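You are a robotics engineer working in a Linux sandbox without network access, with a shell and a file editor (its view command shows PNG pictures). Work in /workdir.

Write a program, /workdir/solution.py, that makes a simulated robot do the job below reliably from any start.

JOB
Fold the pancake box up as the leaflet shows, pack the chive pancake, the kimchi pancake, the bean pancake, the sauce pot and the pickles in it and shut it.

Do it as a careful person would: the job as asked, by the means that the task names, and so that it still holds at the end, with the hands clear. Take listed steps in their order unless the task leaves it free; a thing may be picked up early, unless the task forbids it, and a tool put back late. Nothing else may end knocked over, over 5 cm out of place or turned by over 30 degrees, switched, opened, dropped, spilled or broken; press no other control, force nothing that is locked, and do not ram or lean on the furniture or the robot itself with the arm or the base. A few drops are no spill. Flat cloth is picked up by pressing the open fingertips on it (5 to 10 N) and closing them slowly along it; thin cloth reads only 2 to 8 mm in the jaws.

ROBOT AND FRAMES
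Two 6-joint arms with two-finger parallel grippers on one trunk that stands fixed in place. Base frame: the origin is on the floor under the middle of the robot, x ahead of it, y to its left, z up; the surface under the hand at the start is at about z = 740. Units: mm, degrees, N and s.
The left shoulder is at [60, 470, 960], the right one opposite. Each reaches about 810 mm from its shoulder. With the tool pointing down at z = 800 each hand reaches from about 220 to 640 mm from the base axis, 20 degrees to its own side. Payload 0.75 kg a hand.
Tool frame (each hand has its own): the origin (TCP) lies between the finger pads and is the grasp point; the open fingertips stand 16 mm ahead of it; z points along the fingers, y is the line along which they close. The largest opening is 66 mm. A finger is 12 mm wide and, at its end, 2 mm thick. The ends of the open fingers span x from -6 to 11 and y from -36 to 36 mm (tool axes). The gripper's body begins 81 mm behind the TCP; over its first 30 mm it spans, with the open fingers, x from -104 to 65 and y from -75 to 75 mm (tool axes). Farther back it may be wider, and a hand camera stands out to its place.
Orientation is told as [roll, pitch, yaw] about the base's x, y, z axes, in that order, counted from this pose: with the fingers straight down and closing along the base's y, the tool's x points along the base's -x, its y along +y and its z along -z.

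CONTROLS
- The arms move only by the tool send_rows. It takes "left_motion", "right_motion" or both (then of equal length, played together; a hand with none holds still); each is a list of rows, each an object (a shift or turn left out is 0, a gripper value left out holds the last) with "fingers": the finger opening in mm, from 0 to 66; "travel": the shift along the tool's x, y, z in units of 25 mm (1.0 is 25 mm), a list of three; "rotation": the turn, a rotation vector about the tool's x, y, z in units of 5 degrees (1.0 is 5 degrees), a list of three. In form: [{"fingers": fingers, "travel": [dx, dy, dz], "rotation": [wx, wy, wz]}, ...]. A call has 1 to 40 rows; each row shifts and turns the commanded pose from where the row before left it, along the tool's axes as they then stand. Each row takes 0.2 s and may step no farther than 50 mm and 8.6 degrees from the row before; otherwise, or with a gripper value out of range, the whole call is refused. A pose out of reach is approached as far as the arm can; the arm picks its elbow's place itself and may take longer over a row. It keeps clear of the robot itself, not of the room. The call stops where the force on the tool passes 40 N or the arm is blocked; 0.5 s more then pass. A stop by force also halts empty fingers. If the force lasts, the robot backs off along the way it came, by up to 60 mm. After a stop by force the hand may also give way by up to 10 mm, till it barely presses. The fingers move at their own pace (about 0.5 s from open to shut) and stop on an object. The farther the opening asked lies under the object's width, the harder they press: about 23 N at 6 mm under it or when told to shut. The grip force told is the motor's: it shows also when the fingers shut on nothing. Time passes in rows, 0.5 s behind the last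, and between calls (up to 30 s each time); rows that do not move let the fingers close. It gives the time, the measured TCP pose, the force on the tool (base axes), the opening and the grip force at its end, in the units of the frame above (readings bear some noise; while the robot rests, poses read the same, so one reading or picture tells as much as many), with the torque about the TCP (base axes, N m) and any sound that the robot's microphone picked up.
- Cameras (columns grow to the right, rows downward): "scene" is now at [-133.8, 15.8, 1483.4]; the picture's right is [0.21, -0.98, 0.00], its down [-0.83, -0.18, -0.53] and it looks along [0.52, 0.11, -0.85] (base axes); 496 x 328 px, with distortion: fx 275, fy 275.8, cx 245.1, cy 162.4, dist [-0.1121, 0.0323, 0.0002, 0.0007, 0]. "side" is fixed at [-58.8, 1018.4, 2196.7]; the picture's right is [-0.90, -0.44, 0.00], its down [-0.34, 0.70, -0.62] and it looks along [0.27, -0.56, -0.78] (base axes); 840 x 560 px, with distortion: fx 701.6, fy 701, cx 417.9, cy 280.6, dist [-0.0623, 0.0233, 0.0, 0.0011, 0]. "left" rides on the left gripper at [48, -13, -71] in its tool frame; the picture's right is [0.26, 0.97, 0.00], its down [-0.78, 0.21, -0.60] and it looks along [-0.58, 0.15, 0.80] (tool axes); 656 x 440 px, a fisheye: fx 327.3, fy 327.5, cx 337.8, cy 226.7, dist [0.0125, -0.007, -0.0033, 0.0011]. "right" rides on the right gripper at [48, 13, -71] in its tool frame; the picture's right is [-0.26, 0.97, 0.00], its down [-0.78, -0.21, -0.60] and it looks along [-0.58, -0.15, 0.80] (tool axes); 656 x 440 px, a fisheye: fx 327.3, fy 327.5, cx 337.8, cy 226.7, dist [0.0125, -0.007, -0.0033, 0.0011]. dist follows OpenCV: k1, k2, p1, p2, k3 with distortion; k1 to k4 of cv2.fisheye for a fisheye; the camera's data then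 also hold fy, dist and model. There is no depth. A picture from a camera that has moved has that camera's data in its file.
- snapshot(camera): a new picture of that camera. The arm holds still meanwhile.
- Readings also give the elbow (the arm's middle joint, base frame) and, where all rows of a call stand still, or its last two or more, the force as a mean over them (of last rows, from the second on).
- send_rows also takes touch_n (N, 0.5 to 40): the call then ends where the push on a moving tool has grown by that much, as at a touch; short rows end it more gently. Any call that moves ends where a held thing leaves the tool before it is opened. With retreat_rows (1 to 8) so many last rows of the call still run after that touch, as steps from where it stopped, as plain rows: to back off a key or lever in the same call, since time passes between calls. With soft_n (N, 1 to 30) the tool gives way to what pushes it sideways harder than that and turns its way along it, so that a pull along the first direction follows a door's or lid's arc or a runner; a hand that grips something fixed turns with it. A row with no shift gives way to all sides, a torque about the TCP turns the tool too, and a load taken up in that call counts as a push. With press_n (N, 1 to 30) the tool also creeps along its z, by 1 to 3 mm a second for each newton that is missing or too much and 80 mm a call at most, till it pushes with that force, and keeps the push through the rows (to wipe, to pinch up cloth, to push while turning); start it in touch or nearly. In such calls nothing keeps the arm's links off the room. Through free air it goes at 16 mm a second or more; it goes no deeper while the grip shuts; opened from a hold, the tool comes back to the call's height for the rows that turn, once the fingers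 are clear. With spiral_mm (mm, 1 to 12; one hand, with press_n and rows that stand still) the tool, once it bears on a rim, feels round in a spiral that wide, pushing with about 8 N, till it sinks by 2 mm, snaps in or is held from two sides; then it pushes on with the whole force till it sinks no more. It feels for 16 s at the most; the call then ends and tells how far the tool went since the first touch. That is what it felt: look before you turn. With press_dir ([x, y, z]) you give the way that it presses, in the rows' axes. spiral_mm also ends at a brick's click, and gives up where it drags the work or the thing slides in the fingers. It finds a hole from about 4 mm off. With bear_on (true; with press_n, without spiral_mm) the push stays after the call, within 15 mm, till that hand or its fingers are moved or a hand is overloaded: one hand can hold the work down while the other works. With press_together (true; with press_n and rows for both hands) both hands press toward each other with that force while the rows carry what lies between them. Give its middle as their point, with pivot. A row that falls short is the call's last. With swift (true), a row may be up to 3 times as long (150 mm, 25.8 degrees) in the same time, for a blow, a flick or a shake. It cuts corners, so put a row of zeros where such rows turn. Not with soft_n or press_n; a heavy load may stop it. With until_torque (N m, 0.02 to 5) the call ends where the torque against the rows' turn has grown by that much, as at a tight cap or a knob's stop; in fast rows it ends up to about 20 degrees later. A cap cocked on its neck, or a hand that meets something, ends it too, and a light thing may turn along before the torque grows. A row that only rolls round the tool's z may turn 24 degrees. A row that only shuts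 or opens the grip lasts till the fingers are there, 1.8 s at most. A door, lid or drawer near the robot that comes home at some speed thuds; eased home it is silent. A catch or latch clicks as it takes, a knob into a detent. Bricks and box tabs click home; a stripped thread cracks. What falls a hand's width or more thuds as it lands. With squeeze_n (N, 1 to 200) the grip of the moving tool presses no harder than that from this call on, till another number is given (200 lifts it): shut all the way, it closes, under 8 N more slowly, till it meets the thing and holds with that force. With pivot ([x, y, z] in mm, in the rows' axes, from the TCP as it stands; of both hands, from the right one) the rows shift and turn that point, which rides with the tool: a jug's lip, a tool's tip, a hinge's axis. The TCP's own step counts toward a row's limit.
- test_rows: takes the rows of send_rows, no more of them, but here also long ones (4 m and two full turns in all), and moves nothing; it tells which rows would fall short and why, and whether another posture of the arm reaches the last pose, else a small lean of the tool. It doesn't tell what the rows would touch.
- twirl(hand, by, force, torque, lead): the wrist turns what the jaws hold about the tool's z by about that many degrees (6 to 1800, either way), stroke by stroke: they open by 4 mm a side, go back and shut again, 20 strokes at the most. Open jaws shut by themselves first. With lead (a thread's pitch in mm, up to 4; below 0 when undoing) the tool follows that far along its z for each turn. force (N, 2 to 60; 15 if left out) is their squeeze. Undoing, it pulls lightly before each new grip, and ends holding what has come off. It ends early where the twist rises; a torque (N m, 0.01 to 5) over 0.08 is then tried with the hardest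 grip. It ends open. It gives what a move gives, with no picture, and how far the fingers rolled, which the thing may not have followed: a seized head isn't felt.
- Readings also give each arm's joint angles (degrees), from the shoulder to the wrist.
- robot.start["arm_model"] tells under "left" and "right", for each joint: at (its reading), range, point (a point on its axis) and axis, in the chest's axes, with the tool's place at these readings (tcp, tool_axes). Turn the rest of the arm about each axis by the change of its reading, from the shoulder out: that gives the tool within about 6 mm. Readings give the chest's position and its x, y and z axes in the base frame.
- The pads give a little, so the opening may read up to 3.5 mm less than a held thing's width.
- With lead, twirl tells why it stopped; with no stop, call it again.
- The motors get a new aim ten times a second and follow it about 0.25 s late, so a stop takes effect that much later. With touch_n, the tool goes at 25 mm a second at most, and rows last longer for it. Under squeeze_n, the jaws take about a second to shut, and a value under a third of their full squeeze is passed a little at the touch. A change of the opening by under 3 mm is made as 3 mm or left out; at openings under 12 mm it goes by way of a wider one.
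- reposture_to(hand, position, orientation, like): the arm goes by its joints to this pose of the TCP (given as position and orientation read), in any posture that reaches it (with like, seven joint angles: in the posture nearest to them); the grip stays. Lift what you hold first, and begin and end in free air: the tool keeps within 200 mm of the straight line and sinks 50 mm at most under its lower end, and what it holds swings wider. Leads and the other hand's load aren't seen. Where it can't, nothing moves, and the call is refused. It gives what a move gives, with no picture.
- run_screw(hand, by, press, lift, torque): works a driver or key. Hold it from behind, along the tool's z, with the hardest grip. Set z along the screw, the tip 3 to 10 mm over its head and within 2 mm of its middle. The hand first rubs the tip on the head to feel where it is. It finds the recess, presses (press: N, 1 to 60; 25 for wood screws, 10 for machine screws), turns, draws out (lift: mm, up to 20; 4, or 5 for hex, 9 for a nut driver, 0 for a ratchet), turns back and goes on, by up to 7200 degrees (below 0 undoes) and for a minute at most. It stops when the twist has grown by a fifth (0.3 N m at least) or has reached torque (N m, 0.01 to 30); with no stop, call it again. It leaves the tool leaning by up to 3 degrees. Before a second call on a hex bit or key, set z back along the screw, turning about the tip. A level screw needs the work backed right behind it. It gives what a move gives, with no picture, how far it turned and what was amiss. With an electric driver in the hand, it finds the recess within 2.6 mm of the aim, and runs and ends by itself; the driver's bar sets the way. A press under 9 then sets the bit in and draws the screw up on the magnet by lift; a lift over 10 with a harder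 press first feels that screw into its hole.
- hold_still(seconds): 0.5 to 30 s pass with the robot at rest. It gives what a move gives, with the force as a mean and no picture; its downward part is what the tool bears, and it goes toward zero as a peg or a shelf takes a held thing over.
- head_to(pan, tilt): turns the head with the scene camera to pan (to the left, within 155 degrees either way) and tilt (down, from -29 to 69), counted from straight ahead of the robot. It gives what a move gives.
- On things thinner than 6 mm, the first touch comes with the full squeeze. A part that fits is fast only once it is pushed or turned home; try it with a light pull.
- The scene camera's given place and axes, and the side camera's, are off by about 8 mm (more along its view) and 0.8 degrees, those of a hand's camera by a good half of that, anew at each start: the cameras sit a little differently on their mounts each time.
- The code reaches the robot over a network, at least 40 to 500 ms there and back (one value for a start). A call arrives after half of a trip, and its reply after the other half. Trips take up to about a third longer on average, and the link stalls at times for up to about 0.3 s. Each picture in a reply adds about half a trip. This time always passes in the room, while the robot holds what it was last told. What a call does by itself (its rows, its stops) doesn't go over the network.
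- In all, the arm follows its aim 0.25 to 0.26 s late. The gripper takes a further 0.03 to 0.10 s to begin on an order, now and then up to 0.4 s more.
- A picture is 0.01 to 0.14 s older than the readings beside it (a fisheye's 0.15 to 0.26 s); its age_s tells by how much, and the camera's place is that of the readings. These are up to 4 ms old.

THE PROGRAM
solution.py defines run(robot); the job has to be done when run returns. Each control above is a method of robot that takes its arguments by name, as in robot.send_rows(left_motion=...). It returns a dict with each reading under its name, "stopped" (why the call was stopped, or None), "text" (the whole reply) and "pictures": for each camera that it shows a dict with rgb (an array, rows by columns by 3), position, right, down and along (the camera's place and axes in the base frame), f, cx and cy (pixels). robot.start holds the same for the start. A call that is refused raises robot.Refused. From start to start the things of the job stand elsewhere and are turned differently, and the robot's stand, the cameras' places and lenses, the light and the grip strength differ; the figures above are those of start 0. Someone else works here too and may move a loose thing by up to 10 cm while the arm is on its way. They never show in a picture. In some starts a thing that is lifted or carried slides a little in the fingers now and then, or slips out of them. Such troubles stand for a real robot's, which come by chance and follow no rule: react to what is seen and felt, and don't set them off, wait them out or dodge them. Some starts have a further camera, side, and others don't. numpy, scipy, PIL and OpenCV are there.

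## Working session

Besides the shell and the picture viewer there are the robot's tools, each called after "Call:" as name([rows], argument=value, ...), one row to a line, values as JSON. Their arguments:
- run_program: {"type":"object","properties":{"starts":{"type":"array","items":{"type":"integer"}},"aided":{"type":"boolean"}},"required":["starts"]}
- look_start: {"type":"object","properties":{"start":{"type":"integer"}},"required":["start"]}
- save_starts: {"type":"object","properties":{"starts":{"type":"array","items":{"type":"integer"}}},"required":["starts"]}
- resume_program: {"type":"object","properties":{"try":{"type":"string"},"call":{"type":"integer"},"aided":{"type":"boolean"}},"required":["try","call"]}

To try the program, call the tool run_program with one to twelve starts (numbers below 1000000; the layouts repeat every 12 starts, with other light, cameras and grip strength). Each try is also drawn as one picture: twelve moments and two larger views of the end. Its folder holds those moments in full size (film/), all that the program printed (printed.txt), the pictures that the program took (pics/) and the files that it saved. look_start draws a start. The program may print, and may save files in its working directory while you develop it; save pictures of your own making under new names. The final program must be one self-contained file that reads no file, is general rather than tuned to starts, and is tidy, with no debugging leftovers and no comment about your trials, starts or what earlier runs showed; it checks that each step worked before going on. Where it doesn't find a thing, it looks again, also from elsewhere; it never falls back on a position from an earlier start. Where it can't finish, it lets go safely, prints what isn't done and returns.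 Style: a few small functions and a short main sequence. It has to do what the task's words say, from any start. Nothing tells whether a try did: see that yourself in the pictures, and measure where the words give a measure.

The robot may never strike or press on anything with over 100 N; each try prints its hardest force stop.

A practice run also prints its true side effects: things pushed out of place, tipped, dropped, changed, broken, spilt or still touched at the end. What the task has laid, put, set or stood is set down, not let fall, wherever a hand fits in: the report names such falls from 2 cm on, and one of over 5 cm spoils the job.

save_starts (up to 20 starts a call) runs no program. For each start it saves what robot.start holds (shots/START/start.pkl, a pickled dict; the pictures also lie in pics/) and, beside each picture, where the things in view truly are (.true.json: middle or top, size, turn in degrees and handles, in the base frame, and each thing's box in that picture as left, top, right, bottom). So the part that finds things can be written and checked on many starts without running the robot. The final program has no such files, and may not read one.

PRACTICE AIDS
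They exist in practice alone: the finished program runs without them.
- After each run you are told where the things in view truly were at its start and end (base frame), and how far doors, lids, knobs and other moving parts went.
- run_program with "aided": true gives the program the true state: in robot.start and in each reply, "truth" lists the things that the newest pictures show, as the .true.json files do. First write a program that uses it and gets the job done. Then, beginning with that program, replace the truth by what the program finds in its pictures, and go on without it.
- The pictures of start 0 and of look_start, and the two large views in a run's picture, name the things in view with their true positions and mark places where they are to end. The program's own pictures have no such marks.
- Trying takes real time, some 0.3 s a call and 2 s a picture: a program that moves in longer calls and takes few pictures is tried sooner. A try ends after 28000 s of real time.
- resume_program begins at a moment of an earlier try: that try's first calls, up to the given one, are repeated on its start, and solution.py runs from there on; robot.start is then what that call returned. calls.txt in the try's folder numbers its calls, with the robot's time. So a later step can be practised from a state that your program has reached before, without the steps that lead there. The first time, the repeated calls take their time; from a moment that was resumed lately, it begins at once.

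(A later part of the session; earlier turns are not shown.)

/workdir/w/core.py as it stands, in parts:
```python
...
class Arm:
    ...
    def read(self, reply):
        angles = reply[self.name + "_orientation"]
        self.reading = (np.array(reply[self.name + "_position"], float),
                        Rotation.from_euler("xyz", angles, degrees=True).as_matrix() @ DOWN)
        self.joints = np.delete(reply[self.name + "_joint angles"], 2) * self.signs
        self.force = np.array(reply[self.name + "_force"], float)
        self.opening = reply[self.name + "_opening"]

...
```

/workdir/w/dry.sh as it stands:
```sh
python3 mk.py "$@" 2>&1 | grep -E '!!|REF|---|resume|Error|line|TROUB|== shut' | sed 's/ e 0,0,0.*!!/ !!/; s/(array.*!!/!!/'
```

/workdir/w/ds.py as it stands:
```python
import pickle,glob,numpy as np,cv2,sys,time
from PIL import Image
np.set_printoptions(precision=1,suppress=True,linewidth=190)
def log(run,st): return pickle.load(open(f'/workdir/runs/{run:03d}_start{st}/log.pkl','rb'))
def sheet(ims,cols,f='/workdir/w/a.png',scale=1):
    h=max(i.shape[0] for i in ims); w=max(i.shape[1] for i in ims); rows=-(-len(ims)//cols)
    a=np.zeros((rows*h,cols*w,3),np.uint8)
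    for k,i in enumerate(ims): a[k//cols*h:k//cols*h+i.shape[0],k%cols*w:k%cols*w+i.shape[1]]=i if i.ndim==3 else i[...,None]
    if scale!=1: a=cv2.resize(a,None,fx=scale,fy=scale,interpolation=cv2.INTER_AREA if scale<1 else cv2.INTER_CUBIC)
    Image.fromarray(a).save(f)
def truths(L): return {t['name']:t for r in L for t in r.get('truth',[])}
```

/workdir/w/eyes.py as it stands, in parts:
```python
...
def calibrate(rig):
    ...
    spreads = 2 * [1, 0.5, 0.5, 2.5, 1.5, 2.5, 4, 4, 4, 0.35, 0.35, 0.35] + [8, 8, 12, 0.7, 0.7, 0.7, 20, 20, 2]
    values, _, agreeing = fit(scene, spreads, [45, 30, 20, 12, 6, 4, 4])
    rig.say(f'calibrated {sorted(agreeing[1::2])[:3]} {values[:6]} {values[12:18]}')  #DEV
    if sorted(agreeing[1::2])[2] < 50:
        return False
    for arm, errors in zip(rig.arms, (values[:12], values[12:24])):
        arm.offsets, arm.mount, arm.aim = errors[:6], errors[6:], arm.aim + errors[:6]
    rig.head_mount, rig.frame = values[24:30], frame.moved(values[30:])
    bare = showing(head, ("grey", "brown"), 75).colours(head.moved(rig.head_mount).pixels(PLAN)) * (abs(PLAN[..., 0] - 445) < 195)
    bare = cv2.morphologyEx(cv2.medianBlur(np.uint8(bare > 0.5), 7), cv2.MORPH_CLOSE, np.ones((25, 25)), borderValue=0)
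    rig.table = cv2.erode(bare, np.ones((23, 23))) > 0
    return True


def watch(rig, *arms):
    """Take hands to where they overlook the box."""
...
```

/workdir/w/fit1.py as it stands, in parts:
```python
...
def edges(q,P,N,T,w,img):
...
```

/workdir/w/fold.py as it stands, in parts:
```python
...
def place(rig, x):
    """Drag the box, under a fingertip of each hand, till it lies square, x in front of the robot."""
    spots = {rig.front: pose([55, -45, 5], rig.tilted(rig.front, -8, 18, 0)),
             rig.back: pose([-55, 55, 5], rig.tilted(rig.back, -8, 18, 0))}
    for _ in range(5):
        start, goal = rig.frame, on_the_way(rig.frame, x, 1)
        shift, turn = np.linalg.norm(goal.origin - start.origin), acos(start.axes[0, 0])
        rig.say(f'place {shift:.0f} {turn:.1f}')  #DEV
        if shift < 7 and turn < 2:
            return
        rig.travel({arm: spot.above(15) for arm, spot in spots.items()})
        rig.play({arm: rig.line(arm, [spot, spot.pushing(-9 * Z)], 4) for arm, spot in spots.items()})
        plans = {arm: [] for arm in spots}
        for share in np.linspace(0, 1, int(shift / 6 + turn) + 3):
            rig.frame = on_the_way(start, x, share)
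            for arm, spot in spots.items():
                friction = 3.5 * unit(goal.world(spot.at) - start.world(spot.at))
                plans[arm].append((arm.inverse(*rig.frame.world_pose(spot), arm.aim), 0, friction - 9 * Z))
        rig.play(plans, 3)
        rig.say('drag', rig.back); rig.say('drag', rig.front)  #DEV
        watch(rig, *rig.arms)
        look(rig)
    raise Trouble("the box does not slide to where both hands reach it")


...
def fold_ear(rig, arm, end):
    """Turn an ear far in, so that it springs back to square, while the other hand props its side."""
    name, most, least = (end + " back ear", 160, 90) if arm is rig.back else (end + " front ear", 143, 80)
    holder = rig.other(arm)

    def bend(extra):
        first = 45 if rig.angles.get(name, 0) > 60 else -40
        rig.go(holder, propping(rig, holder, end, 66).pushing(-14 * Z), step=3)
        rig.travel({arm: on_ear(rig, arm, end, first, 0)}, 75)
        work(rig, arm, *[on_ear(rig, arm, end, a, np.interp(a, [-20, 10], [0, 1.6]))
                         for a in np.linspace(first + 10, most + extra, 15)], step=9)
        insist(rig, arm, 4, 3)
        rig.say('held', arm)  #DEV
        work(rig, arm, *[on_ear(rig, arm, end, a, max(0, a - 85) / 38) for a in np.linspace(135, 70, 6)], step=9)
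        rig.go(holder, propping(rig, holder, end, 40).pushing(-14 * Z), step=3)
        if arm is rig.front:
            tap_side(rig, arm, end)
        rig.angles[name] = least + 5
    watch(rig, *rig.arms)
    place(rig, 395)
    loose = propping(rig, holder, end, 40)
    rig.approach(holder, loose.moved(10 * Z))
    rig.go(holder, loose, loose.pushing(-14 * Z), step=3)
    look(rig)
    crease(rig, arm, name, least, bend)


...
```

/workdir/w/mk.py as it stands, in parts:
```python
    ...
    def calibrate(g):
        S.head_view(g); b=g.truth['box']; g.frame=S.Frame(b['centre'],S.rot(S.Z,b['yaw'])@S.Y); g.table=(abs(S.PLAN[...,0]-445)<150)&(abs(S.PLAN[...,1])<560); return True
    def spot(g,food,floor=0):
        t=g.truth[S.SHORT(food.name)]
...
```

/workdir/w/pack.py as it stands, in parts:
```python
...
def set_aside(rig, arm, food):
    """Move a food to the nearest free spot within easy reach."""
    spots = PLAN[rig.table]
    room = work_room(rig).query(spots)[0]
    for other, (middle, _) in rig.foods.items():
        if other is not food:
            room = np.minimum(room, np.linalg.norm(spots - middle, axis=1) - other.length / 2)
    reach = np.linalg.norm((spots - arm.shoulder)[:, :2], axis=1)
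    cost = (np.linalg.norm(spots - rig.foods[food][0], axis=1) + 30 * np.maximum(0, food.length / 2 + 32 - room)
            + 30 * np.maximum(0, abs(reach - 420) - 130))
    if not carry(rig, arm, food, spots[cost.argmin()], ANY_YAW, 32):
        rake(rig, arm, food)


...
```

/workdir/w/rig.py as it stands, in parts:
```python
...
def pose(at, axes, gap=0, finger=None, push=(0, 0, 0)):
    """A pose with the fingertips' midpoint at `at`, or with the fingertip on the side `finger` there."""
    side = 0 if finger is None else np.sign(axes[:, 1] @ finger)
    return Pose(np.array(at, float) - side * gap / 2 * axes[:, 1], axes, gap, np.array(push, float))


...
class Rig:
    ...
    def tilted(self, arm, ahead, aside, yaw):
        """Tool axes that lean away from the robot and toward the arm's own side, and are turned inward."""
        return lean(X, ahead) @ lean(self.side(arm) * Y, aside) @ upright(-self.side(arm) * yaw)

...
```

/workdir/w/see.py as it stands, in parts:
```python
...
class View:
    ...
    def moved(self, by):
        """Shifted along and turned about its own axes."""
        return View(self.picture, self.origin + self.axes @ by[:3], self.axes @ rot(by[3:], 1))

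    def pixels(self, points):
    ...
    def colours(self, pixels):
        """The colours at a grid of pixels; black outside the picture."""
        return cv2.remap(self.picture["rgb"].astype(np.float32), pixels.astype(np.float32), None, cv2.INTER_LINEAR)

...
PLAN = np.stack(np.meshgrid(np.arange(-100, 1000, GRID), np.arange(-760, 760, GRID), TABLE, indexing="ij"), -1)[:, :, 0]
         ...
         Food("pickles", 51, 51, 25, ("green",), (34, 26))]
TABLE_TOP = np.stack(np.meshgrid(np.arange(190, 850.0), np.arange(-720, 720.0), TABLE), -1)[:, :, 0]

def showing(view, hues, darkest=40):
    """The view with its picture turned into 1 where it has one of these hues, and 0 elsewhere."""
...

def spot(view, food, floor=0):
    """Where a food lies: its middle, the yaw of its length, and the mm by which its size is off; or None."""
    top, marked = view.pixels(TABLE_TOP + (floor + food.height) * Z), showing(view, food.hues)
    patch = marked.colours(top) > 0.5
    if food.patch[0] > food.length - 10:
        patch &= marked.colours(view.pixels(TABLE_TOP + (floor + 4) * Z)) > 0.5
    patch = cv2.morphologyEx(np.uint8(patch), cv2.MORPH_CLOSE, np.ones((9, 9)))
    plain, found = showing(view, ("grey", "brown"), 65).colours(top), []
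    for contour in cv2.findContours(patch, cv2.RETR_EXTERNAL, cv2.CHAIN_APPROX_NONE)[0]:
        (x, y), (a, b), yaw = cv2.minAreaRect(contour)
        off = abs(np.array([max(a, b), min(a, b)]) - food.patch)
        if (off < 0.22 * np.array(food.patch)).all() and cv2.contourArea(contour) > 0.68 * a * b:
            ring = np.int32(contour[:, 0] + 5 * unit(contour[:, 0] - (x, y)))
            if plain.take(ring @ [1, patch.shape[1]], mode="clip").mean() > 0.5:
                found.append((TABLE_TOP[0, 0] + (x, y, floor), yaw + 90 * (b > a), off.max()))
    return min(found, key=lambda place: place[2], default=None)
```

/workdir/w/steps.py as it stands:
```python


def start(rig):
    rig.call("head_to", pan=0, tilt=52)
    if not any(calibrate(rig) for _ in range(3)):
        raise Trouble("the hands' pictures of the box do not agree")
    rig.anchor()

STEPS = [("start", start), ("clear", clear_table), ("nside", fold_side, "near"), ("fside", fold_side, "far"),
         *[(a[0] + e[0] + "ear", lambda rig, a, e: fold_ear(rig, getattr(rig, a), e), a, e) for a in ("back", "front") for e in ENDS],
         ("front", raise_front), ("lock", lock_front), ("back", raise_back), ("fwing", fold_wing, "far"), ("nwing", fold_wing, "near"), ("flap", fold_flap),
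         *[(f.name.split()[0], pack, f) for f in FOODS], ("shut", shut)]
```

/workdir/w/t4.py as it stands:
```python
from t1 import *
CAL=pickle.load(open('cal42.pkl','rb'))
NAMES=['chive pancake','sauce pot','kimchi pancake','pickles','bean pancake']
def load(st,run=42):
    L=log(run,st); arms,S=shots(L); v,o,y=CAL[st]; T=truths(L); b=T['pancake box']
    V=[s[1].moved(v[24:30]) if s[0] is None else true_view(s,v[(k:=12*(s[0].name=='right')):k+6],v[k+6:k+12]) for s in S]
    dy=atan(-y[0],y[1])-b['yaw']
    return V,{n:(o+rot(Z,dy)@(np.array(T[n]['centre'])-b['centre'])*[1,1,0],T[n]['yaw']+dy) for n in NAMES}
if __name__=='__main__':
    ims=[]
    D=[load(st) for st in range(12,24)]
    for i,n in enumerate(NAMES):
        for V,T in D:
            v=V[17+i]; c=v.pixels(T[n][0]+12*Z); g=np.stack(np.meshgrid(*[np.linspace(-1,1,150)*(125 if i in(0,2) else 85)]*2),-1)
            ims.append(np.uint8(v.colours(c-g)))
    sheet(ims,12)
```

```bash
cd /workdir/w; sh dry.sh steps.py dry=0:12 until=fside | grep -E 'drag|---' | tr '\n' ' ' | sed 's/--- /\n/g'; cat t1.py | head -50
```

```text
start 0 71 drag !! fside hands:9 
start 1 71 drag !! fside hands:9 
start 2 58 drag !! fside hands:9 
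start 3 57 drag !! fside hands:9 
start 4 71 drag !! fside hands:9 
start 5 
start 6 71 drag !! fside hands:9 
start 7 50 drag !! nside Freach:2 Fleaf:5 Fq2:3 71 drag !! fside hands:9 
start 8 42 drag !! fside hands:9 
start 9 
start 10 
start 11 72 drag !! fside hands:9 from ds import *
for f in('core','rig','box','see'): exec(compile(open(f+'.py').read(),f+'.py','exec'))
def shots(L):
    arms=[Arm(n,L[0]) for n in('left','right')]; out=[]
    for r in L[1:]:
        if 'left_position' in r:
            for a in arms: a.read(r)
        for h,p in r.get('pictures',{}).items():
            v=view_of(p)
            if h=='scene': out.append((None,v,None,None))
            else:
                a=arms[h=='right']; out.append((a,v,a.joints,(a.reading[0]+a.reading[1]@TIP,a.reading[1],a.opening)))
    return arms,out
def true_view(s,off,mount):
    a,v,q,(tip,axes,gap)=s
    (t1,R1),(t0,R0)=a.forward(q+off),a.forward(q); R=R1@R0.T; m=v.moved(mount)
    return View(v.picture,t1+R@(m.origin-t0),R@m.axes)
def draw(v,shape,reach=3):
    im=v.picture['rgb'].copy(); c,at,n=sight(v,shape,reach)
    for p in v.pixels(shape.edges[shape.outline(v),0]): cv2.circle(im,np.int32(p+.5),1,(255,0,0),-1)
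    for p in at: cv2.circle(im,np.int32(p+.5),1,(0,255,0),-1)
    return im
def calib(st,sel=range(8),verbose=True):
    L=log(42,st); arms,S=shots(L); b=truths(L)['pancake box']; t=time.time()
    sc,fr=search(S[0][1],list(PLATES.values()),[Frame([430,0],rot(Z,y)@Y) for y in range(1,360,3)])
    flat=card({})
    v,d,n=fit(lambda v:[(S[0][1],flat.placed((f:=fr.moved(v)).origin,f.axes))],[10,10,3],[6,3,2]); fr=fr.moved(v); t1=time.time()-t
    H=[S[1+2*i+k] for i in sel for k in(0,1)]; F=[finger_edges(s[3][2]).placed(s[3][0]-s[3][1]@TIP,s[3][1]) for s in H]
    def scene(v):
        f=fr.moved(v[30:]); shape=flat.placed(f.origin,f.axes); out=[(S[0][1].moved(v[24:30]),shape)]
        for s,fi in zip(H,F):
            k=12*(s[0].name=='right'); out+=[(true_view(s,v[k:k+6],v[k+6:k+12]),shape),(s[1].moved(v[k+6:k+12]),fi)]
        return out
    sp=[1,.5,.5,2.5,1.2,2.5,4,4,4,.35,.35,.35]*2+[6,6,10,.6,.6,.6]+[20,20,2]
    v,d,n2=fit(scene,sp,[45,30,20,12,6,4,4]); f=fr.moved(v[30:])
    e=lambda f:np.r_[f.origin[:2]-b['centre'][:2],(atan(-f.axes[0,1],f.axes[1,1])-b['yaw']+180)%360-180]
    res=[]
    for vw,sh in scene(v):
        c,at,nn=sight(vw,sh,4); res.append(np.median(abs(((vw.pixels(sh.edges[c,0])-at)*nn).sum(1))))
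    if verbose: print(st,f'{sc:.2f}',e(fr),e(f),f't {t1:.1f} {time.time()-t:.1f}','n',min(n2[1::2]),sum(n2[1::2]),'res',np.round([res[0],np.median(res[1::2]),max(res[1::2]),np.median(res[2::2])],2).tolist(),v[:6],v[12:18])
    return v,f,S,scene,d
if __name__=='__main__':
    out={}
    for st in eval('np.r_['+sys.argv[1]+']'):
        v,f,S,scene,d=calib(st); out[st]=(v,f.origin,f.axes[:,1])
    print(d)
    if len(out)==12: pickle.dump(out,open('cal42.pkl','wb'))
    sheet([draw(*p)[::-1,::-1] for p in scene(v)[1:13:2]],3,scale=.9)
```

```bash
cd /workdir/w; python3 - <<'E'
import re
s=open('fold.py').read()
s=s.replace("    watch(rig, *rig.arms)\n    place(rig, 395)\n","    place(rig, 395)\n")
s=s.replace("""    for _ in range(5):
        start, goal = rig.frame""","""    watch(rig, *rig.arms)
    for _ in range(5):
        start, goal = rig.frame""")
open('fold.py','w').write(s)
E
sh dry.sh steps.py dry=5,9,10 until=fside; python3 mk.py steps.py dry=5 until=clear | head -30
cat > t8.py <<'E'
from t4 import *
ims=[]
for st in range(12,24):
    V,T=load(st); v=V[0]; col=v.colours(v.pixels(PLAN))
    bare = showing(v, ("grey", "brown"), 75).colours(v.pixels(PLAN)) * (abs(PLAN[..., 0] - 445) < 195)
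    im=np.uint8(col); im[bare>.5]=im[bare>.5]*[.6,1,.6]
    ims.append(im[60:220][::-1,::-1])
sheet(ims,3,scale=1.3)
E
python3 t8.py
```

```text
--- start 5
16 TROUBLE the chive pancake is not to be seen
clear TROUBLE the chive pancake is not to be seen
--- start 9
16 TROUBLE the chive pancake is not to be seen
clear TROUBLE the chive pancake is not to be seen
--- start 10
16 TROUBLE the chive pancake is not to be seen
clear TROUBLE the chive pancake is not to be seen
--- start 5
4 == start t=11
16 TROUBLE the chive pancake is not to be seen
clear TROUBLE the chive pancake is not to be seen
```

View /workdir/w/a.png

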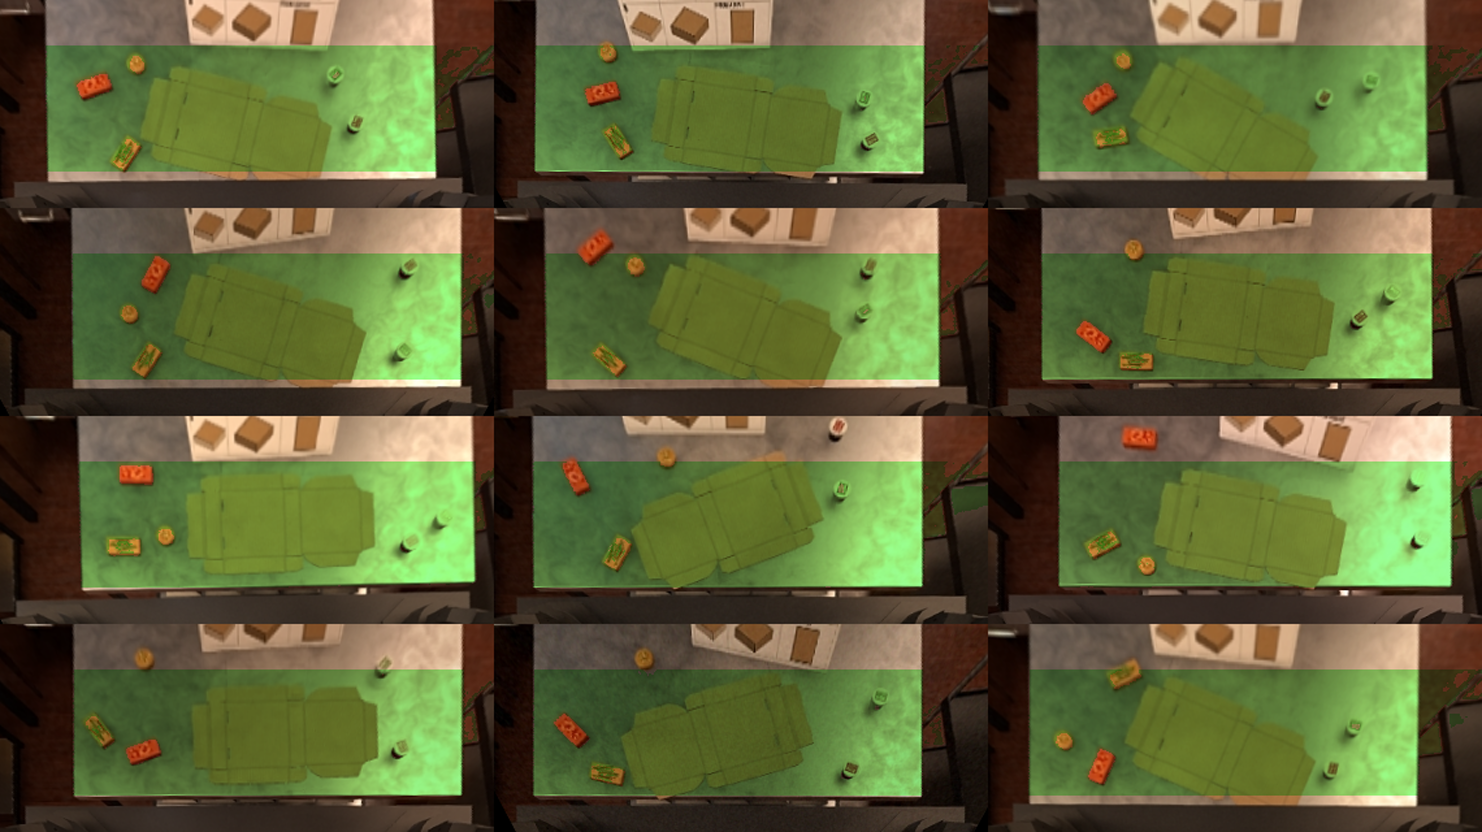

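```bash
cd /workdir/w; python3 - <<'E'
s=open('eyes.py').read()
i=s.index("    bare = showing(head"); j=s.index("    return True\n",i)
s=s[:i]+"    rig.table = table_top(head.moved(rig.head_mount))\n"+s[j:]
open('eyes.py','w').write(s)
s=open('see.py').read()
s=s.replace('''def spot(view, food''','''def table_top(view):
    """Points that lie well within the table's edges."""
    bare = np.uint8(showing(view, ("grey",), 70).colours(view.pixels(PLAN)) * (abs(PLAN[..., 0] - 440) < 200) > 0.5)
    bare = cv2.morphologyEx(cv2.medianBlur(bare, 5), cv2.MORPH_OPEN, np.ones((23, 23)), borderValue=0)
    cv2.fillConvexPoly(bare, cv2.convexHull(cv2.findNonZero(bare)), 1)
    return PLAN[cv2.erode(bare, np.ones((25, 25))) > 0]


def spot(view, food''').replace("TABLE_TOP","FINE_PLAN")
open('see.py','w').write(s)
s=open('pack.py').read()
s=s.replace("    spots = PLAN[rig.table]\n","    spots = rig.table\n")
open('pack.py','w').write(s)
s=open('mk.py').read()
s=s.replace("g.table=(abs(S.PLAN[...,0]-445)<150)&(abs(S.PLAN[...,1])<560)","g.table=S.PLAN[(abs(S.PLAN[...,0]-445)<150)&(abs(S.PLAN[...,1])<560)]").replace("g.n<17+","g.n<13+")
open('mk.py','w').write(s)
E
cat > t8.py <<'E'
from t4 import *
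for st in range(12,24):
    V,T=load(st); p=table_top(V[0]); print(p.min(0)[:2],p.max(0)[:2],len(p),end='; ')
E
python3 t8.py; sh dry.sh steps.py dry=5,9,10 until=fside; python3 mk.py steps.py
```

```text
[ 292. -536.] [588. 568.] 20677; [ 292. -516.] [588. 584.] 20544; [ 292. -544.] [588. 556.] 20654; [ 292. -616.] [588. 484.] 20656; [ 292. -564.] [588. 548.] 20810; [ 300. -560.] [588. 544.] 20177; [ 292. -656.] [588. 464.] 20400; [ 296. -516.] [588. 588.] 20169; [ 300. -624.] [588. 492.] 20253; [ 296. -616.] [588. 480.] 20230; [ 296. -508.] [588. 588.] 20219; [ 292. -516.] [588. 580.] 20615; --- start 5
45 arc !! nside Bplat:43 hands:25
67 arc !! fside Bq2:3
--- start 9
45 arc !! nside Bplat:43 hands:25
67 arc !! fside Bq2:3
--- start 10
48 drag !! nside Freach:12
60 arc !! nside Bplat:43 hands:25
82 arc !! fside Bq2:3
```

Call:
run_program(starts=[0], aided=true)

```text
start 0: the program ran to its end; ended at 267 s after 122 calls; force stops 0; side effects: none; picture: runs/043_start0/film.png
truly, at the start (base frame, mm): pancake box middle [394.0, 90.0, 741.0], turned 166.0 degrees; chive pancake middle [299.0, 345.0, 748.0], turned -34.0 degrees; pancake box inside top [394.0, 88.0, 743.0], turned 166.0 degrees; kimchi pancake middle [505.0, 437.0, 748.0], turned 110.0 degrees; bean pancake middle [571.0, 309.0, 748.0], turned 143.0 degrees; sauce pot middle [379.0, -353.0, 752.0], turned -25.0 degrees; pickles middle [524.0, -291.0, 752.0], turned -49.0 degrees; pancake box lid middle [337.0, -140.0, 741.0], turned to 0.0 degrees (shut 90.0, open 0.0); pancake box back wall middle [365.0, -28.0, 741.0], turned to -0.0 degrees (shut 90.0, open 0.0); pancake box right lid wing middle [224.0, -115.0, 741.0], turned to 0.0 degrees (shut 90.0, open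 0.0); pancake box right back ear middle [243.0, 3.0, 741.0], turned to 0.0 degrees (shut 90.0, open 0.0); pancake box left lid wing middle [448.0, -171.0, 741.0], turned to 0.0 degrees (shut 90.0, open 0.0); pancake box left back ear middle [487.0, -58.0, 741.0], turned to 0.0 degrees (shut 90.0, open 0.0); pancake box inner wall middle [437.0, 259.0, 741.0], turned to 0.0 degrees (shut 90.0, open 0.0); pancake box lid flap middle [310.0, -247.0, 741.0], turned to 0.0 degrees (shut 90.0, open 0.0); pancake box wall top middle [430.0, 233.0, 741.0], turned to -0.0 degrees (shut 90.0, open 0.0)
truly, at the end (base frame, mm): pancake box middle [466.0, -3.0, 742.0], turned 173.0 degrees; chive pancake middle [299.0, 345.0, 748.0], turned -34.0 degrees; pancake box inside top [465.0, -5.0, 743.0], turned 173.0 degrees; kimchi pancake middle [505.0, 437.0, 748.0], turned 110.0 degrees; bean pancake middle [571.0, 309.0, 748.0], turned 143.0 degrees; sauce pot middle [479.0, -428.0, 752.0], turned -35.0 degrees; pickles middle [594.0, -401.0, 752.0], turned -61.0 degrees; pancake box right front ear middle [357.0, 134.0, 742.0], turned to 0.0 degrees (shut 90.0, open 0.0); pancake box back wall middle [450.0, -123.0, 741.0], turned to -0.0 degrees (shut 90.0, open 0.0); pancake box wall top middle [484.0, 144.0, 742.0], turned to -0.0 degrees (shut 90.0, open 0.0); pancake box front wall middle [481.0, 117.0, 742.0], turned to 0.0 degrees (shut 90.0, open 0.0); pancake box inner wall middle [488.0, 170.0, 742.0], turned to -0.0 degrees (shut 90.0, open 0.0); pancake box lid middle [435.0, -238.0, 741.0], turned to -0.0 degrees (shut 90.0, open 0.0); pancake box right back ear middle [326.0, -106.0, 742.0], turned to 0.0 degrees (shut 90.0, open 0.0); pancake box right lid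 wing middle [320.0, -226.0, 742.0], turned to 0.0 degrees (shut 90.0, open 0.0); pancake box right side middle [341.0, 13.0, 742.0], turned to 0.0 degrees (shut 90.0, open 0.0)
truly, parts that move: pancake box lid turns from 90 (shut) to 0 (open) degrees: 0 at the start, 0 to 0 on the way, -0 at the end; pancake box back wall turns from 90 (shut) to 0 (open) degrees: -0 at the start, -0 to -0 on the way, -0 at the end; pancake box right lid wing turns from 90 (shut) to 0 (open) degrees: 0 at the start, 0 to 0 on the way, 0 at the end; pancake box right back ear turns from 90 (shut) to 0 (open) degrees: 0 at the start, 0 to 0 on the way, 0 at the end; pancake box left lid wing turns from 90 (shut) to 0 (open) degrees: 0 at the start, 0 to 0 on the way, 0 at the end; pancake box left back ear turns from 90 (shut) to 0 (open) degrees: 0 at the start, 0 to 0 on the way, 0 at the end; pancake box inner wall turns from 90 (shut) to 0 (open) degrees: 0 at the start, 0 to 0 on the way, -0 at the end; pancake box lid flap turns from 90 (shut) to 0 (open) degrees: 0 at the start, 0 to 0 on the way, 0 at the end
nside TROUBLE the box does not slide to where both hands reach it
```

```bash
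cd /workdir/w; cat ../runs/043_start0/notes.txt
```

```text
30 calibrated [80, 102, 105] [ 0.4 -0.2  0.2 -0.8  1.2  2.2] [-0.9 -0.1 -0.   2.6  1.3 -2.8]
30 == start t=59
38 locate sauce pot (array([-0. , -0.1,  0. ]), np.float64(0.9))
42 down 0 e 0,2,0 P 0,0,0 F 1,-1,2 g66
43 grip e 0,2,-1 P 0,0,0 F -1,0,4 g48
46 carried True e 0,2,-2 P 0,0,0 F 0,1,-6 g48
47 look 
52 set e 1,-1,3 P 0,0,0 F 2,0,3 g48
57 locate sauce pot (array([-0.6,  0.9,  0. ]), np.float64(0.8))
59 locate pickles (array([0.7, 0.1, 0. ]), np.float64(0.1))
65 down 0 e 0,2,-2 P 0,0,0 F 2,-1,2 g66
66 grip e 0,1,-3 P 0,0,0 F 1,-2,3 g47
69 carried True e -1,1,-5 P 0,0,0 F 0,-1,-6 g47
70 look 
75 set e 2,0,4 P 0,0,0 F 0,-1,2 g47
80 locate pickles (array([ 2.9, -0.2,  0. ]), np.float64(0.1))
80 == clear t=152
82 place 115 14.0
86 drag e -5,2,-1 P 2,3,-9 F 1,-5,3 g0 box 1,-4,9,0
86 drag e 4,-3,-1 P 2,3,-9 F -8,-7,10 g0 box 1,-4,9,0
90 look  box 1,-3,9,0
90 place 3 9.0
94 drag e -6,0,-1 P 2,3,-9 F 0,-5,5 g0 box 1,-2,8,0
94 drag e -1,-2,-1 P -3,-2,-9 F 11,9,4 g0 box 1,-2,8,0
98 look  box 1,-2,8,0
98 place 2 8.0
102 drag e -8,-4,-1 P 2,3,-9 F -2,-4,8 g0 box 0,-1,8,0
102 drag e -2,-3,-1 P -3,-2,-9 F 11,9,4 g0 box 0,-1,8,0
106 look  box 1,0,8,0
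106 place 1 8.0
110 drag e -8,-6,-1 P 2,3,-9 F -5,-3,10 g0 box 0,1,7,0
110 drag e -2,-2,-1 P -2,-3,-9 F 12,9,4 g0 box 0,1,7,0
114 look  box 1,2,7,0
114 place 3 7.0
118 drag e -7,-6,-1 P 3,2,-9 F -6,0,12 g0 box 1,2,7,0
118 drag e -2,-2,-1 P -2,-3,-9 F 11,9,3 g0 box 1,2,7,0
122 look  box 2,2,7,0
122 TROUBLE the box does not slide to where both hands reach it
```

View /workdir/runs/043_start0/film.png

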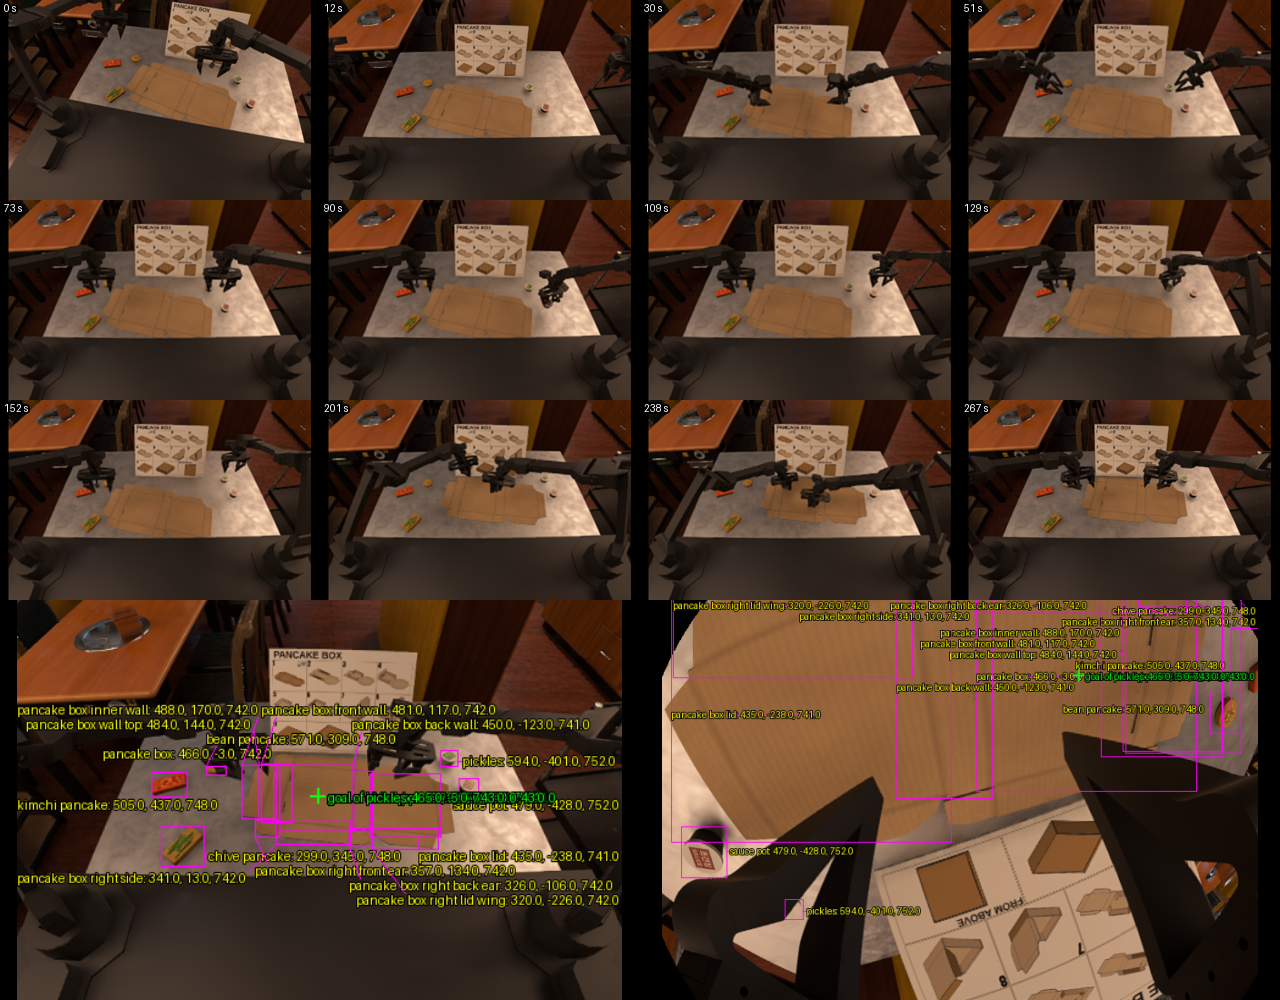

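```bash
cd /workdir/w; python3 - <<'E'
s=open('fold.py').read()
s=s.replace("""    spots = {rig.front: pose([55, -45, 5], rig.tilted(rig.front, -8, 18, 0)),
             rig.back: pose([-55, 55, 5], rig.tilted(rig.back, -8, 18, 0))}""","""    spots = {rig.front: pose([0, -45, 5], rig.tilted(rig.front, -8, 15, 0)),
             rig.back: pose([20, 270, 5], rig.tilted(rig.back, 0, 0, 0))}""").replace("friction = 3.5 *","friction = 3.7 *")
open('fold.py','w').write(s)
E
sh dry.sh steps.py dry=0:12 until=fside | grep -E 'drag|---' | tr '\n' ' '; python3 mk.py steps.py resume=043:clear
```

```text
--- start 0 --- start 1 --- start 2 34 drag !! nside Bplat:43 --- start 3 --- start 4 --- start 5 --- start 6 --- start 7 --- start 8 --- start 9 --- start 10 --- start 11 resume 043_start0 call 80
```

Call:
resume_program(try="043_start0", call=80, aided=true)

```text
start 0: the program crashed; ended at 1018 s after 324 calls; force stops 0; side effects: jeon box is still touched; picture: runs/044_start0/film.png
truly, at the start (base frame, mm): pancake box middle [394.0, 90.0, 741.0], turned 166.0 degrees; chive pancake middle [299.0, 345.0, 748.0], turned -34.0 degrees; pancake box inside top [394.0, 88.0, 743.0], turned 166.0 degrees; kimchi pancake middle [505.0, 437.0, 748.0], turned 110.0 degrees; bean pancake middle [571.0, 309.0, 748.0], turned 143.0 degrees; sauce pot middle [379.0, -353.0, 752.0], turned -25.0 degrees; pickles middle [524.0, -291.0, 752.0], turned -49.0 degrees; pancake box lid middle [337.0, -140.0, 741.0], turned to 0.0 degrees (shut 90.0, open 0.0); pancake box back wall middle [365.0, -28.0, 741.0], turned to -0.0 degrees (shut 90.0, open 0.0); pancake box right lid wing middle [224.0, -115.0, 741.0], turned to 0.0 degrees (shut 90.0, open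 0.0); pancake box right back ear middle [243.0, 3.0, 741.0], turned to 0.0 degrees (shut 90.0, open 0.0); pancake box left lid wing middle [448.0, -171.0, 741.0], turned to 0.0 degrees (shut 90.0, open 0.0); pancake box left back ear middle [487.0, -58.0, 741.0], turned to 0.0 degrees (shut 90.0, open 0.0); pancake box inner wall middle [437.0, 259.0, 741.0], turned to 0.0 degrees (shut 90.0, open 0.0); pancake box lid flap middle [310.0, -247.0, 741.0], turned to 0.0 degrees (shut 90.0, open 0.0); pancake box wall top middle [430.0, 233.0, 741.0], turned to -0.0 degrees (shut 90.0, open 0.0)
truly, at the end (base frame, mm): pancake box middle [403.0, -3.0, 741.0], turned 180.0 degrees; chive pancake middle [299.0, 345.0, 748.0], turned -34.0 degrees; pancake box inside top [403.0, -5.0, 743.0], turned 180.0 degrees; kimchi pancake middle [505.0, 437.0, 748.0], turned 110.0 degrees; bean pancake middle [571.0, 309.0, 748.0], turned 143.0 degrees; sauce pot middle [479.0, -428.0, 752.0], turned -35.0 degrees; pickles middle [594.0, -401.0, 752.0], turned -61.0 degrees; pancake box inner wall middle [403.0, 86.0, 767.0], turned to 98.0 degrees (shut 90.0, open 0.0); pancake box front wall middle [403.0, 93.0, 766.0], turned to 89.5 degrees (shut 90.0, open 0.0); pancake box wall top middle [403.0, 90.0, 790.0], turned to 81.0 degrees (shut 90.0, open 0.0); pancake box left side middle [504.0, -4.0, 766.0], turned to 89.5 degrees (shut 90.0, open 0.0); pancake box right side middle [301.0, -3.0, 766.0], turned to 88.9 degrees (shut 90.0, open 0.0); pancake box left front ear middle [475.0, 90.0, 766.0], turned to 89.6 degrees (shut 90.0, open 0.0); pancake box right front ear middle [330.0, 90.0, 766.0], turned to 89.6 degrees (shut 90.0, open 0.0); pancake box left back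 ear middle [477.0, -96.0, 766.0], turned to 92.8 degrees (shut 90.0, open 0.0); pancake box right back ear middle [327.0, -96.0, 766.0], turned to 90.3 degrees (shut 90.0, open 0.0)
truly, parts that move: pancake box lid turns from 90 (shut) to 0 (open) degrees: 0 at the start, 0 to 6.7 on the way, 6.7 at the end; pancake box back wall turns from 90 (shut) to 0 (open) degrees: -0 at the start, -0 to 68.9 on the way, 28.7 at the end; pancake box right lid wing turns from 90 (shut) to 0 (open) degrees: 0 at the start, 0 to 0.1 on the way, 0.1 at the end; pancake box right back ear turns from 90 (shut) to 0 (open) degrees: 0 at the start, -27.9 to 156.6 on the way, 90.3 at the end; pancake box left lid wing turns from 90 (shut) to 0 (open) degrees: 0 at the start, -1.7 to 1.1 on the way, -0.7 at the end; pancake box left back ear turns from 90 (shut) to 0 (open) degrees: 0 at the start, -27.9 to 160.8 on the way, 92.8 at the end; pancake box inner wall turns from 90 (shut) to 0 (open) degrees: 0 at the start, 0 to 109.5 on the way, 98 at the end; pancake box lid flap turns from 90 (shut) to 0 (open) degrees: 0 at the start, 0 to 2.3 on the way, 1.3 at the end
Traceback (most recent call last):
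  File "solution.py", line 1549, in run
    g.step=name; f(g,*args); g.mark(name)
                 ~^^^^^^^^^
  File "solution.py", line 1177, in fold_wing
    crease(rig, rig.back, name, 55, lambda extra: twist(rig, name, 292, 68 * ENDS[end], 130))
    ~~~~~~^^^^^^^^^^^^^^^^^^^^^^^^^^^^^^^^^^^^^^^^^^^^^^^^^^^^^^^^^^^^^^^^^^^^^^^^^^^^^^^^^^^
  File "solution.py", line 905, in crease
    if rig.angles[name] >= least - extra / 3:
       ~~~~~~~~~~^^^^^^
KeyError: 'far wing'
```

```bash
cd /workdir/w; cat ../runs/044_start0/notes.txt
```

```text
82 place 115 14.0
86 drag e -2,-1,-2 P 3,2,-9 F -8,2,11 g0 box 3,-10,3,0
86 drag e 4,-5,-1 P 2,3,-9 F -6,-8,10 g0 box 3,-10,3,0
90 look  box 3,-9,3,0
90 place 9 3.0
94 drag e -3,-3,-2 P 3,2,-9 F -9,0,11 g0 box 4,-5,1,0
94 drag e 5,-6,-1 P -2,3,-9 F -4,-9,12 g0 box 4,-5,1,0
98 look  box 4,-3,1,0
98 place 5 1.0
104 look 
107 in e 1,1,1 P 13,0,-2 F -8,-1,1 g66
108 lift e 29,13,5 P 13,0,-1 F 5,-6,-5 g66 box 2,-1,-1,0
109 rel e -1,-1,0 P 0,0,0 F 3,-7,-4 g66 box 2,-1,-1,0
110 look  box 2,-1,-1,0
112 arc e 5,11,-10 P 4,0,-8 F -4,4,2 g30 box 2,-1,-1,0
113 held e 5,11,-10 P 4,0,-8 F -4,3,2 g30 box 2,-1,-1,0
118 look near side=0 box 2,-1,-1,0
124 in e 1,0,1 P 13,0,-2 F -8,-3,1 g66
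125 lift e 28,15,4 P 13,0,-1 F 3,-5,-3 g66
126 rel e 0,1,-1 P 0,0,0 F 5,-6,-4 g66
127 look near side=5
129 arc e -4,-2,2 P 4,0,-8 F -9,7,15 g31 box 3,-2,-1,0
133 held e -2,-2,-1 P 6,0,-12 F -7,2,15 g31 box 3,-2,-1,0
138 look near back ear=-13 near side=87 near front ear=-13 box 3,-2,-1,0
138 == nside t=306
140 place 99 1.0
144 drag e -3,4,-2 P -4,0,-9 F 6,-1,2 g0 box 15,-2,-1,0
144 drag e -1,-7,-1 P -4,0,-9 F 7,3,4 g0 box 15,-2,-1,0
148 look  box 15,-2,-1,0
148 place 15 1.0
152 drag e -3,1,-1 P -4,0,-9 F 6,-2,1 g0 box 1,-2,0,0
152 drag e -2,-4,0 P -4,0,-9 F 7,4,4 g0 box 1,-2,0,0
156 look  box 1,-2,0,0
156 place 2 0.0
164 look 
168 in e 1,2,1 P -13,0,-2 F 7,3,5 g66
169 lift e -34,-19,-6 P -13,0,-1 F -9,5,2 g66
170 rel e 0,-1,3 P 0,0,0 F -11,6,2 g66
171 look far side=4
176 arc e 2,2,5 P -4,0,-8 F 6,-1,14 g30 box -3,1,2,0
180 held e -1,2,2 P -6,0,-11 F 6,-1,13 g30 box -3,1,2,0
185 look far back ear=-13 far side=87 far front ear=-13 box -3,1,2,0
185 == fside t=430
187 place 26 2.0
191 drag e 0,3,-2 P 4,0,-9 F -8,3,8 g0 box -2,1,0,0
191 drag e -1,-1,-1 P 4,0,-9 F -9,-6,13 g0 box -2,1,0,0
195 look  box 0,2,0,0
195 place 2 0.0
201 look 
206 held e 4,3,2 P 1,-1,0 F -9,6,2 g0
212 look far back ear=93 far side=75 box -1,-3,0,0
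212 == bfear t=506
214 place 1 0.0
222 look 
227 held e -1,-1,1 P -1,-1,0 F -1,2,2 g0 box 0,-2,-1,0
233 look near back ear=90 near side=76 box -3,-3,-1,0
233 == bnear t=561
235 place 5 1.0 box 3,3,0,0
243 look  box 3,2,0,0
248 held e 2,-2,2 P 1,1,0 F -8,-7,2 g0
252 tap e 0,-1,4 P -2,0,0 F 13,7,-4 g0 box 1,3,0,0
257 look far side=88 far front ear=83 box 1,3,0,0
257 == ffear t=629
259 place 1 1.0
265 look 
270 held e -2,0,1 P -1,1,0 F -4,-6,2 g0
274 tap e -1,-10,0 P 2,0,0 F -8,-15,12 g0 box 0,4,1,0
279 look near front ear=76 box 1,3,1,0
284 held e -3,0,1 P -1,1,0 F -4,-6,2 g0 box 3,-1,0,0
288 tap e -1,-10,-1 P 2,0,0 F -13,-17,9 g0 box 2,3,0,0
293 look near front ear=80 box 3,3,0,0
293 == fnear t=726
295 place 8 0.0 box 1,-2,0,0
299 drag e 3,7,-2 P -2,-3,-9 F 3,5,14 g0 box 3,4,0,0
299 drag e -4,-3,-1 P -2,-3,-9 F 6,8,4 g0 box 3,4,0,0
303 look  box 3,3,0,0
303 place 5 0.0
311 look 
317 in e 1,-1,1 P 0,6,-2 F 7,0,-1 g66
318 lift e -6,10,1 P 0,6,-1 F 4,3,-3 g66
319 rel e -1,-3,-2 P 0,0,0 F 6,4,-4 g66
320 look 
322 up e -5,4,-1 P 0,3,0 F -5,-7,0 g30
327 look front=0
333 in e -1,0,1 P 0,8,-2 F 3,-4,0 g66
334 lift e -3,2,-1 P 0,8,-1 F 5,0,-6 g66
335 rel e -1,-2,-2 P 0,0,0 F 5,4,-4 g66
336 look front=9
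338 up e -1,-1,0 P 0,3,0 F -5,-9,1 g31
343 look near front ear=88
343 == front t=851
349 up e 2,1,1 P 0,3,0 F -4,-7,2 g27
350 over e 1,-3,0 P 0,-2,-2 F 1,2,6 g32
351 down e -2,0,-2 P 0,0,-5 F -2,-2,6 g28
352 shut e -2,0,-1 P 0,0,0 F 3,5,-6 g8
    360 heard: click, click
360 press e -1,-2,-2 P 0,0,-26 F 0,0,31 g0
364 look inner=98 top=81 far front ear=90 near side=89 front=90
364 == lock t=900
366 place 5 0.0
374 look 
379 in e 0,0,1 P 0,-7,-2 F 4,5,6 g66
380 lift e -1,-6,0 P 0,-7,-3 F 1,2,-2 g66
381 rel e -1,0,0 P 0,0,0 F 2,0,-1 g66
382 look 
385 up e 0,2,-3 P 0,0,0 F -6,6,-1 g66
391 look back=29
391 == back t=984
398 grip e 6,6,2 P 0,0,0 F 2,8,8 g0
404 look 
```

```bash
cd /workdir/w; ls -ld --time-style=full-iso ../runs/04[1-4]* | awk '{print $7,$9}' | cut -c1-8,19-; grep -n "def raise_back" -A22 s2.py; grep -n "def pry" -A16 s2.py; grep -n "def fold_side" -A16 s2.py; cat > lg.py <<'E'
from ds import *
# lg.py run start from to : truth angles per call
L=log(int(sys.argv[1]),int(sys.argv[2]))
for r in L:
    if int(sys.argv[3])<=r['n']<=int(sys.argv[4]): print(r['n'],r.get('t'),*[f"{t['name'][12:].replace(' ','')}={t['now']:.0f}" for t in r.get('truth',[]) if 'now' in t and (len(sys.argv)<6 or any(k in t['name'] for k in sys.argv[5].split(',')))])
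E
python3 lg.py 44 0 379 404 'back wall,lid' | tr '\n' ';'; ls ../runs/044_start0/film
```

```text
11:34:11 ../runs/042_start12
11:34:27 ../runs/042_start13
11:34:06 ../runs/042_start14
11:34:03 ../runs/042_start15
11:34:31 ../runs/042_start16
11:34:28 ../runs/042_start17
11:33:55 ../runs/042_start18
11:33:57 ../runs/042_start19
11:34:19 ../runs/042_start20
11:34:31 ../runs/042_start21
11:34:22 ../runs/042_start22
11:34:18 ../runs/042_start23
11:55:51 ../runs/043_start0
12:19:13 ../runs/044_start0
43:def pry(g, arm, hinge, out, length, axes, force, upto, *names, push=0):
44-    low = 5 * abs(axes[2, 0]); push = push or 1.9 * force
45-    def fing(d, z, slope, f=(0, 0)):
46-        return pose(hinge + out * d + (z + low) * Z, lean(out, slope) @ axes, 66, out, -f[0] * out + f[1] * Z)
47-    r = length - 1
48-    g.travel(arm, fing(length + 6, 10, 10)); g.settle(arm)
49-    for attempt in range(3):
50-        work(g, arm, fing(length + 5, 0, 10, (0, -3)), fing(r, 0, 10, (.4 * push, -3)), fing(r, 0, 12, (push, -2)), step=2); g.say('in', arm, *names)
51-        work(g, arm, *[fing(r * cos(b), r * sin(b), 12 + b / 3, (push, force * min(b / 18, 1) - push * sin(b))) for b in np.linspace(0, upto, 7)[1:]], step=5, wait=3); g.say('lift', arm, *names)
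52-        work(g, arm, fing(r * cos(upto * .7), r * sin(upto * .7), 20, (push * .6, 0)), fing(r, r * sin(upto / 3), 20), fing(length + 6, r * sin(upto / 3), 20), step=5); g.say('rel', arm, *names)
53-        g.look()
54-        if not g.ang(names[0]) < 4 or type(g.robot).__name__ == 'Mock': break
55-    g.need(names[0], 4)
56-
57-
58-def side(g, arm, s, slant, name):
59-    hinge, out, axes = np.array([s * 101.5, 50, 0]), s * X, lean(Y, slant) @ upright(-90)
379 938.0 lidflap=-0 lid=-0;380 946.7 lidflap=2;381 953.1 lidflap=1;382 None lidflap=1;383 956.5 lidflap=1 lid=7;384 965.5 lidflap=1 backwall=69;385 969.3 lidflap=1 backwall=69;386 975.3 lidflap=1;387 976.9 lidflap=1;388 978.6 lidflap=1;389 984.0 backwall=29;390 None backwall=29;391 None backwall=29;392 993.1 backwall=29;393 995.7 backwall=29;394 997.4 leftlidwing=0;395 998.7 leftlidwing=0;396 1000.0 leftlidwing=0;397 1001.2 leftlidwing=1;398 1003.5 leftlidwing=-0;399 1005.5 leftlidwing=-2;400 1007.2 leftlidwing=-1;401 1009.5;402 1017.2;403 None;404 None;00_0s.png
01_35s.png
02_73s.png
03_109s.png
04_152s.png
05_220s.png
06_341s.png
07_481s.png
08_629s.png
09_741s.png
10_874s.png
11_1018s.png
```

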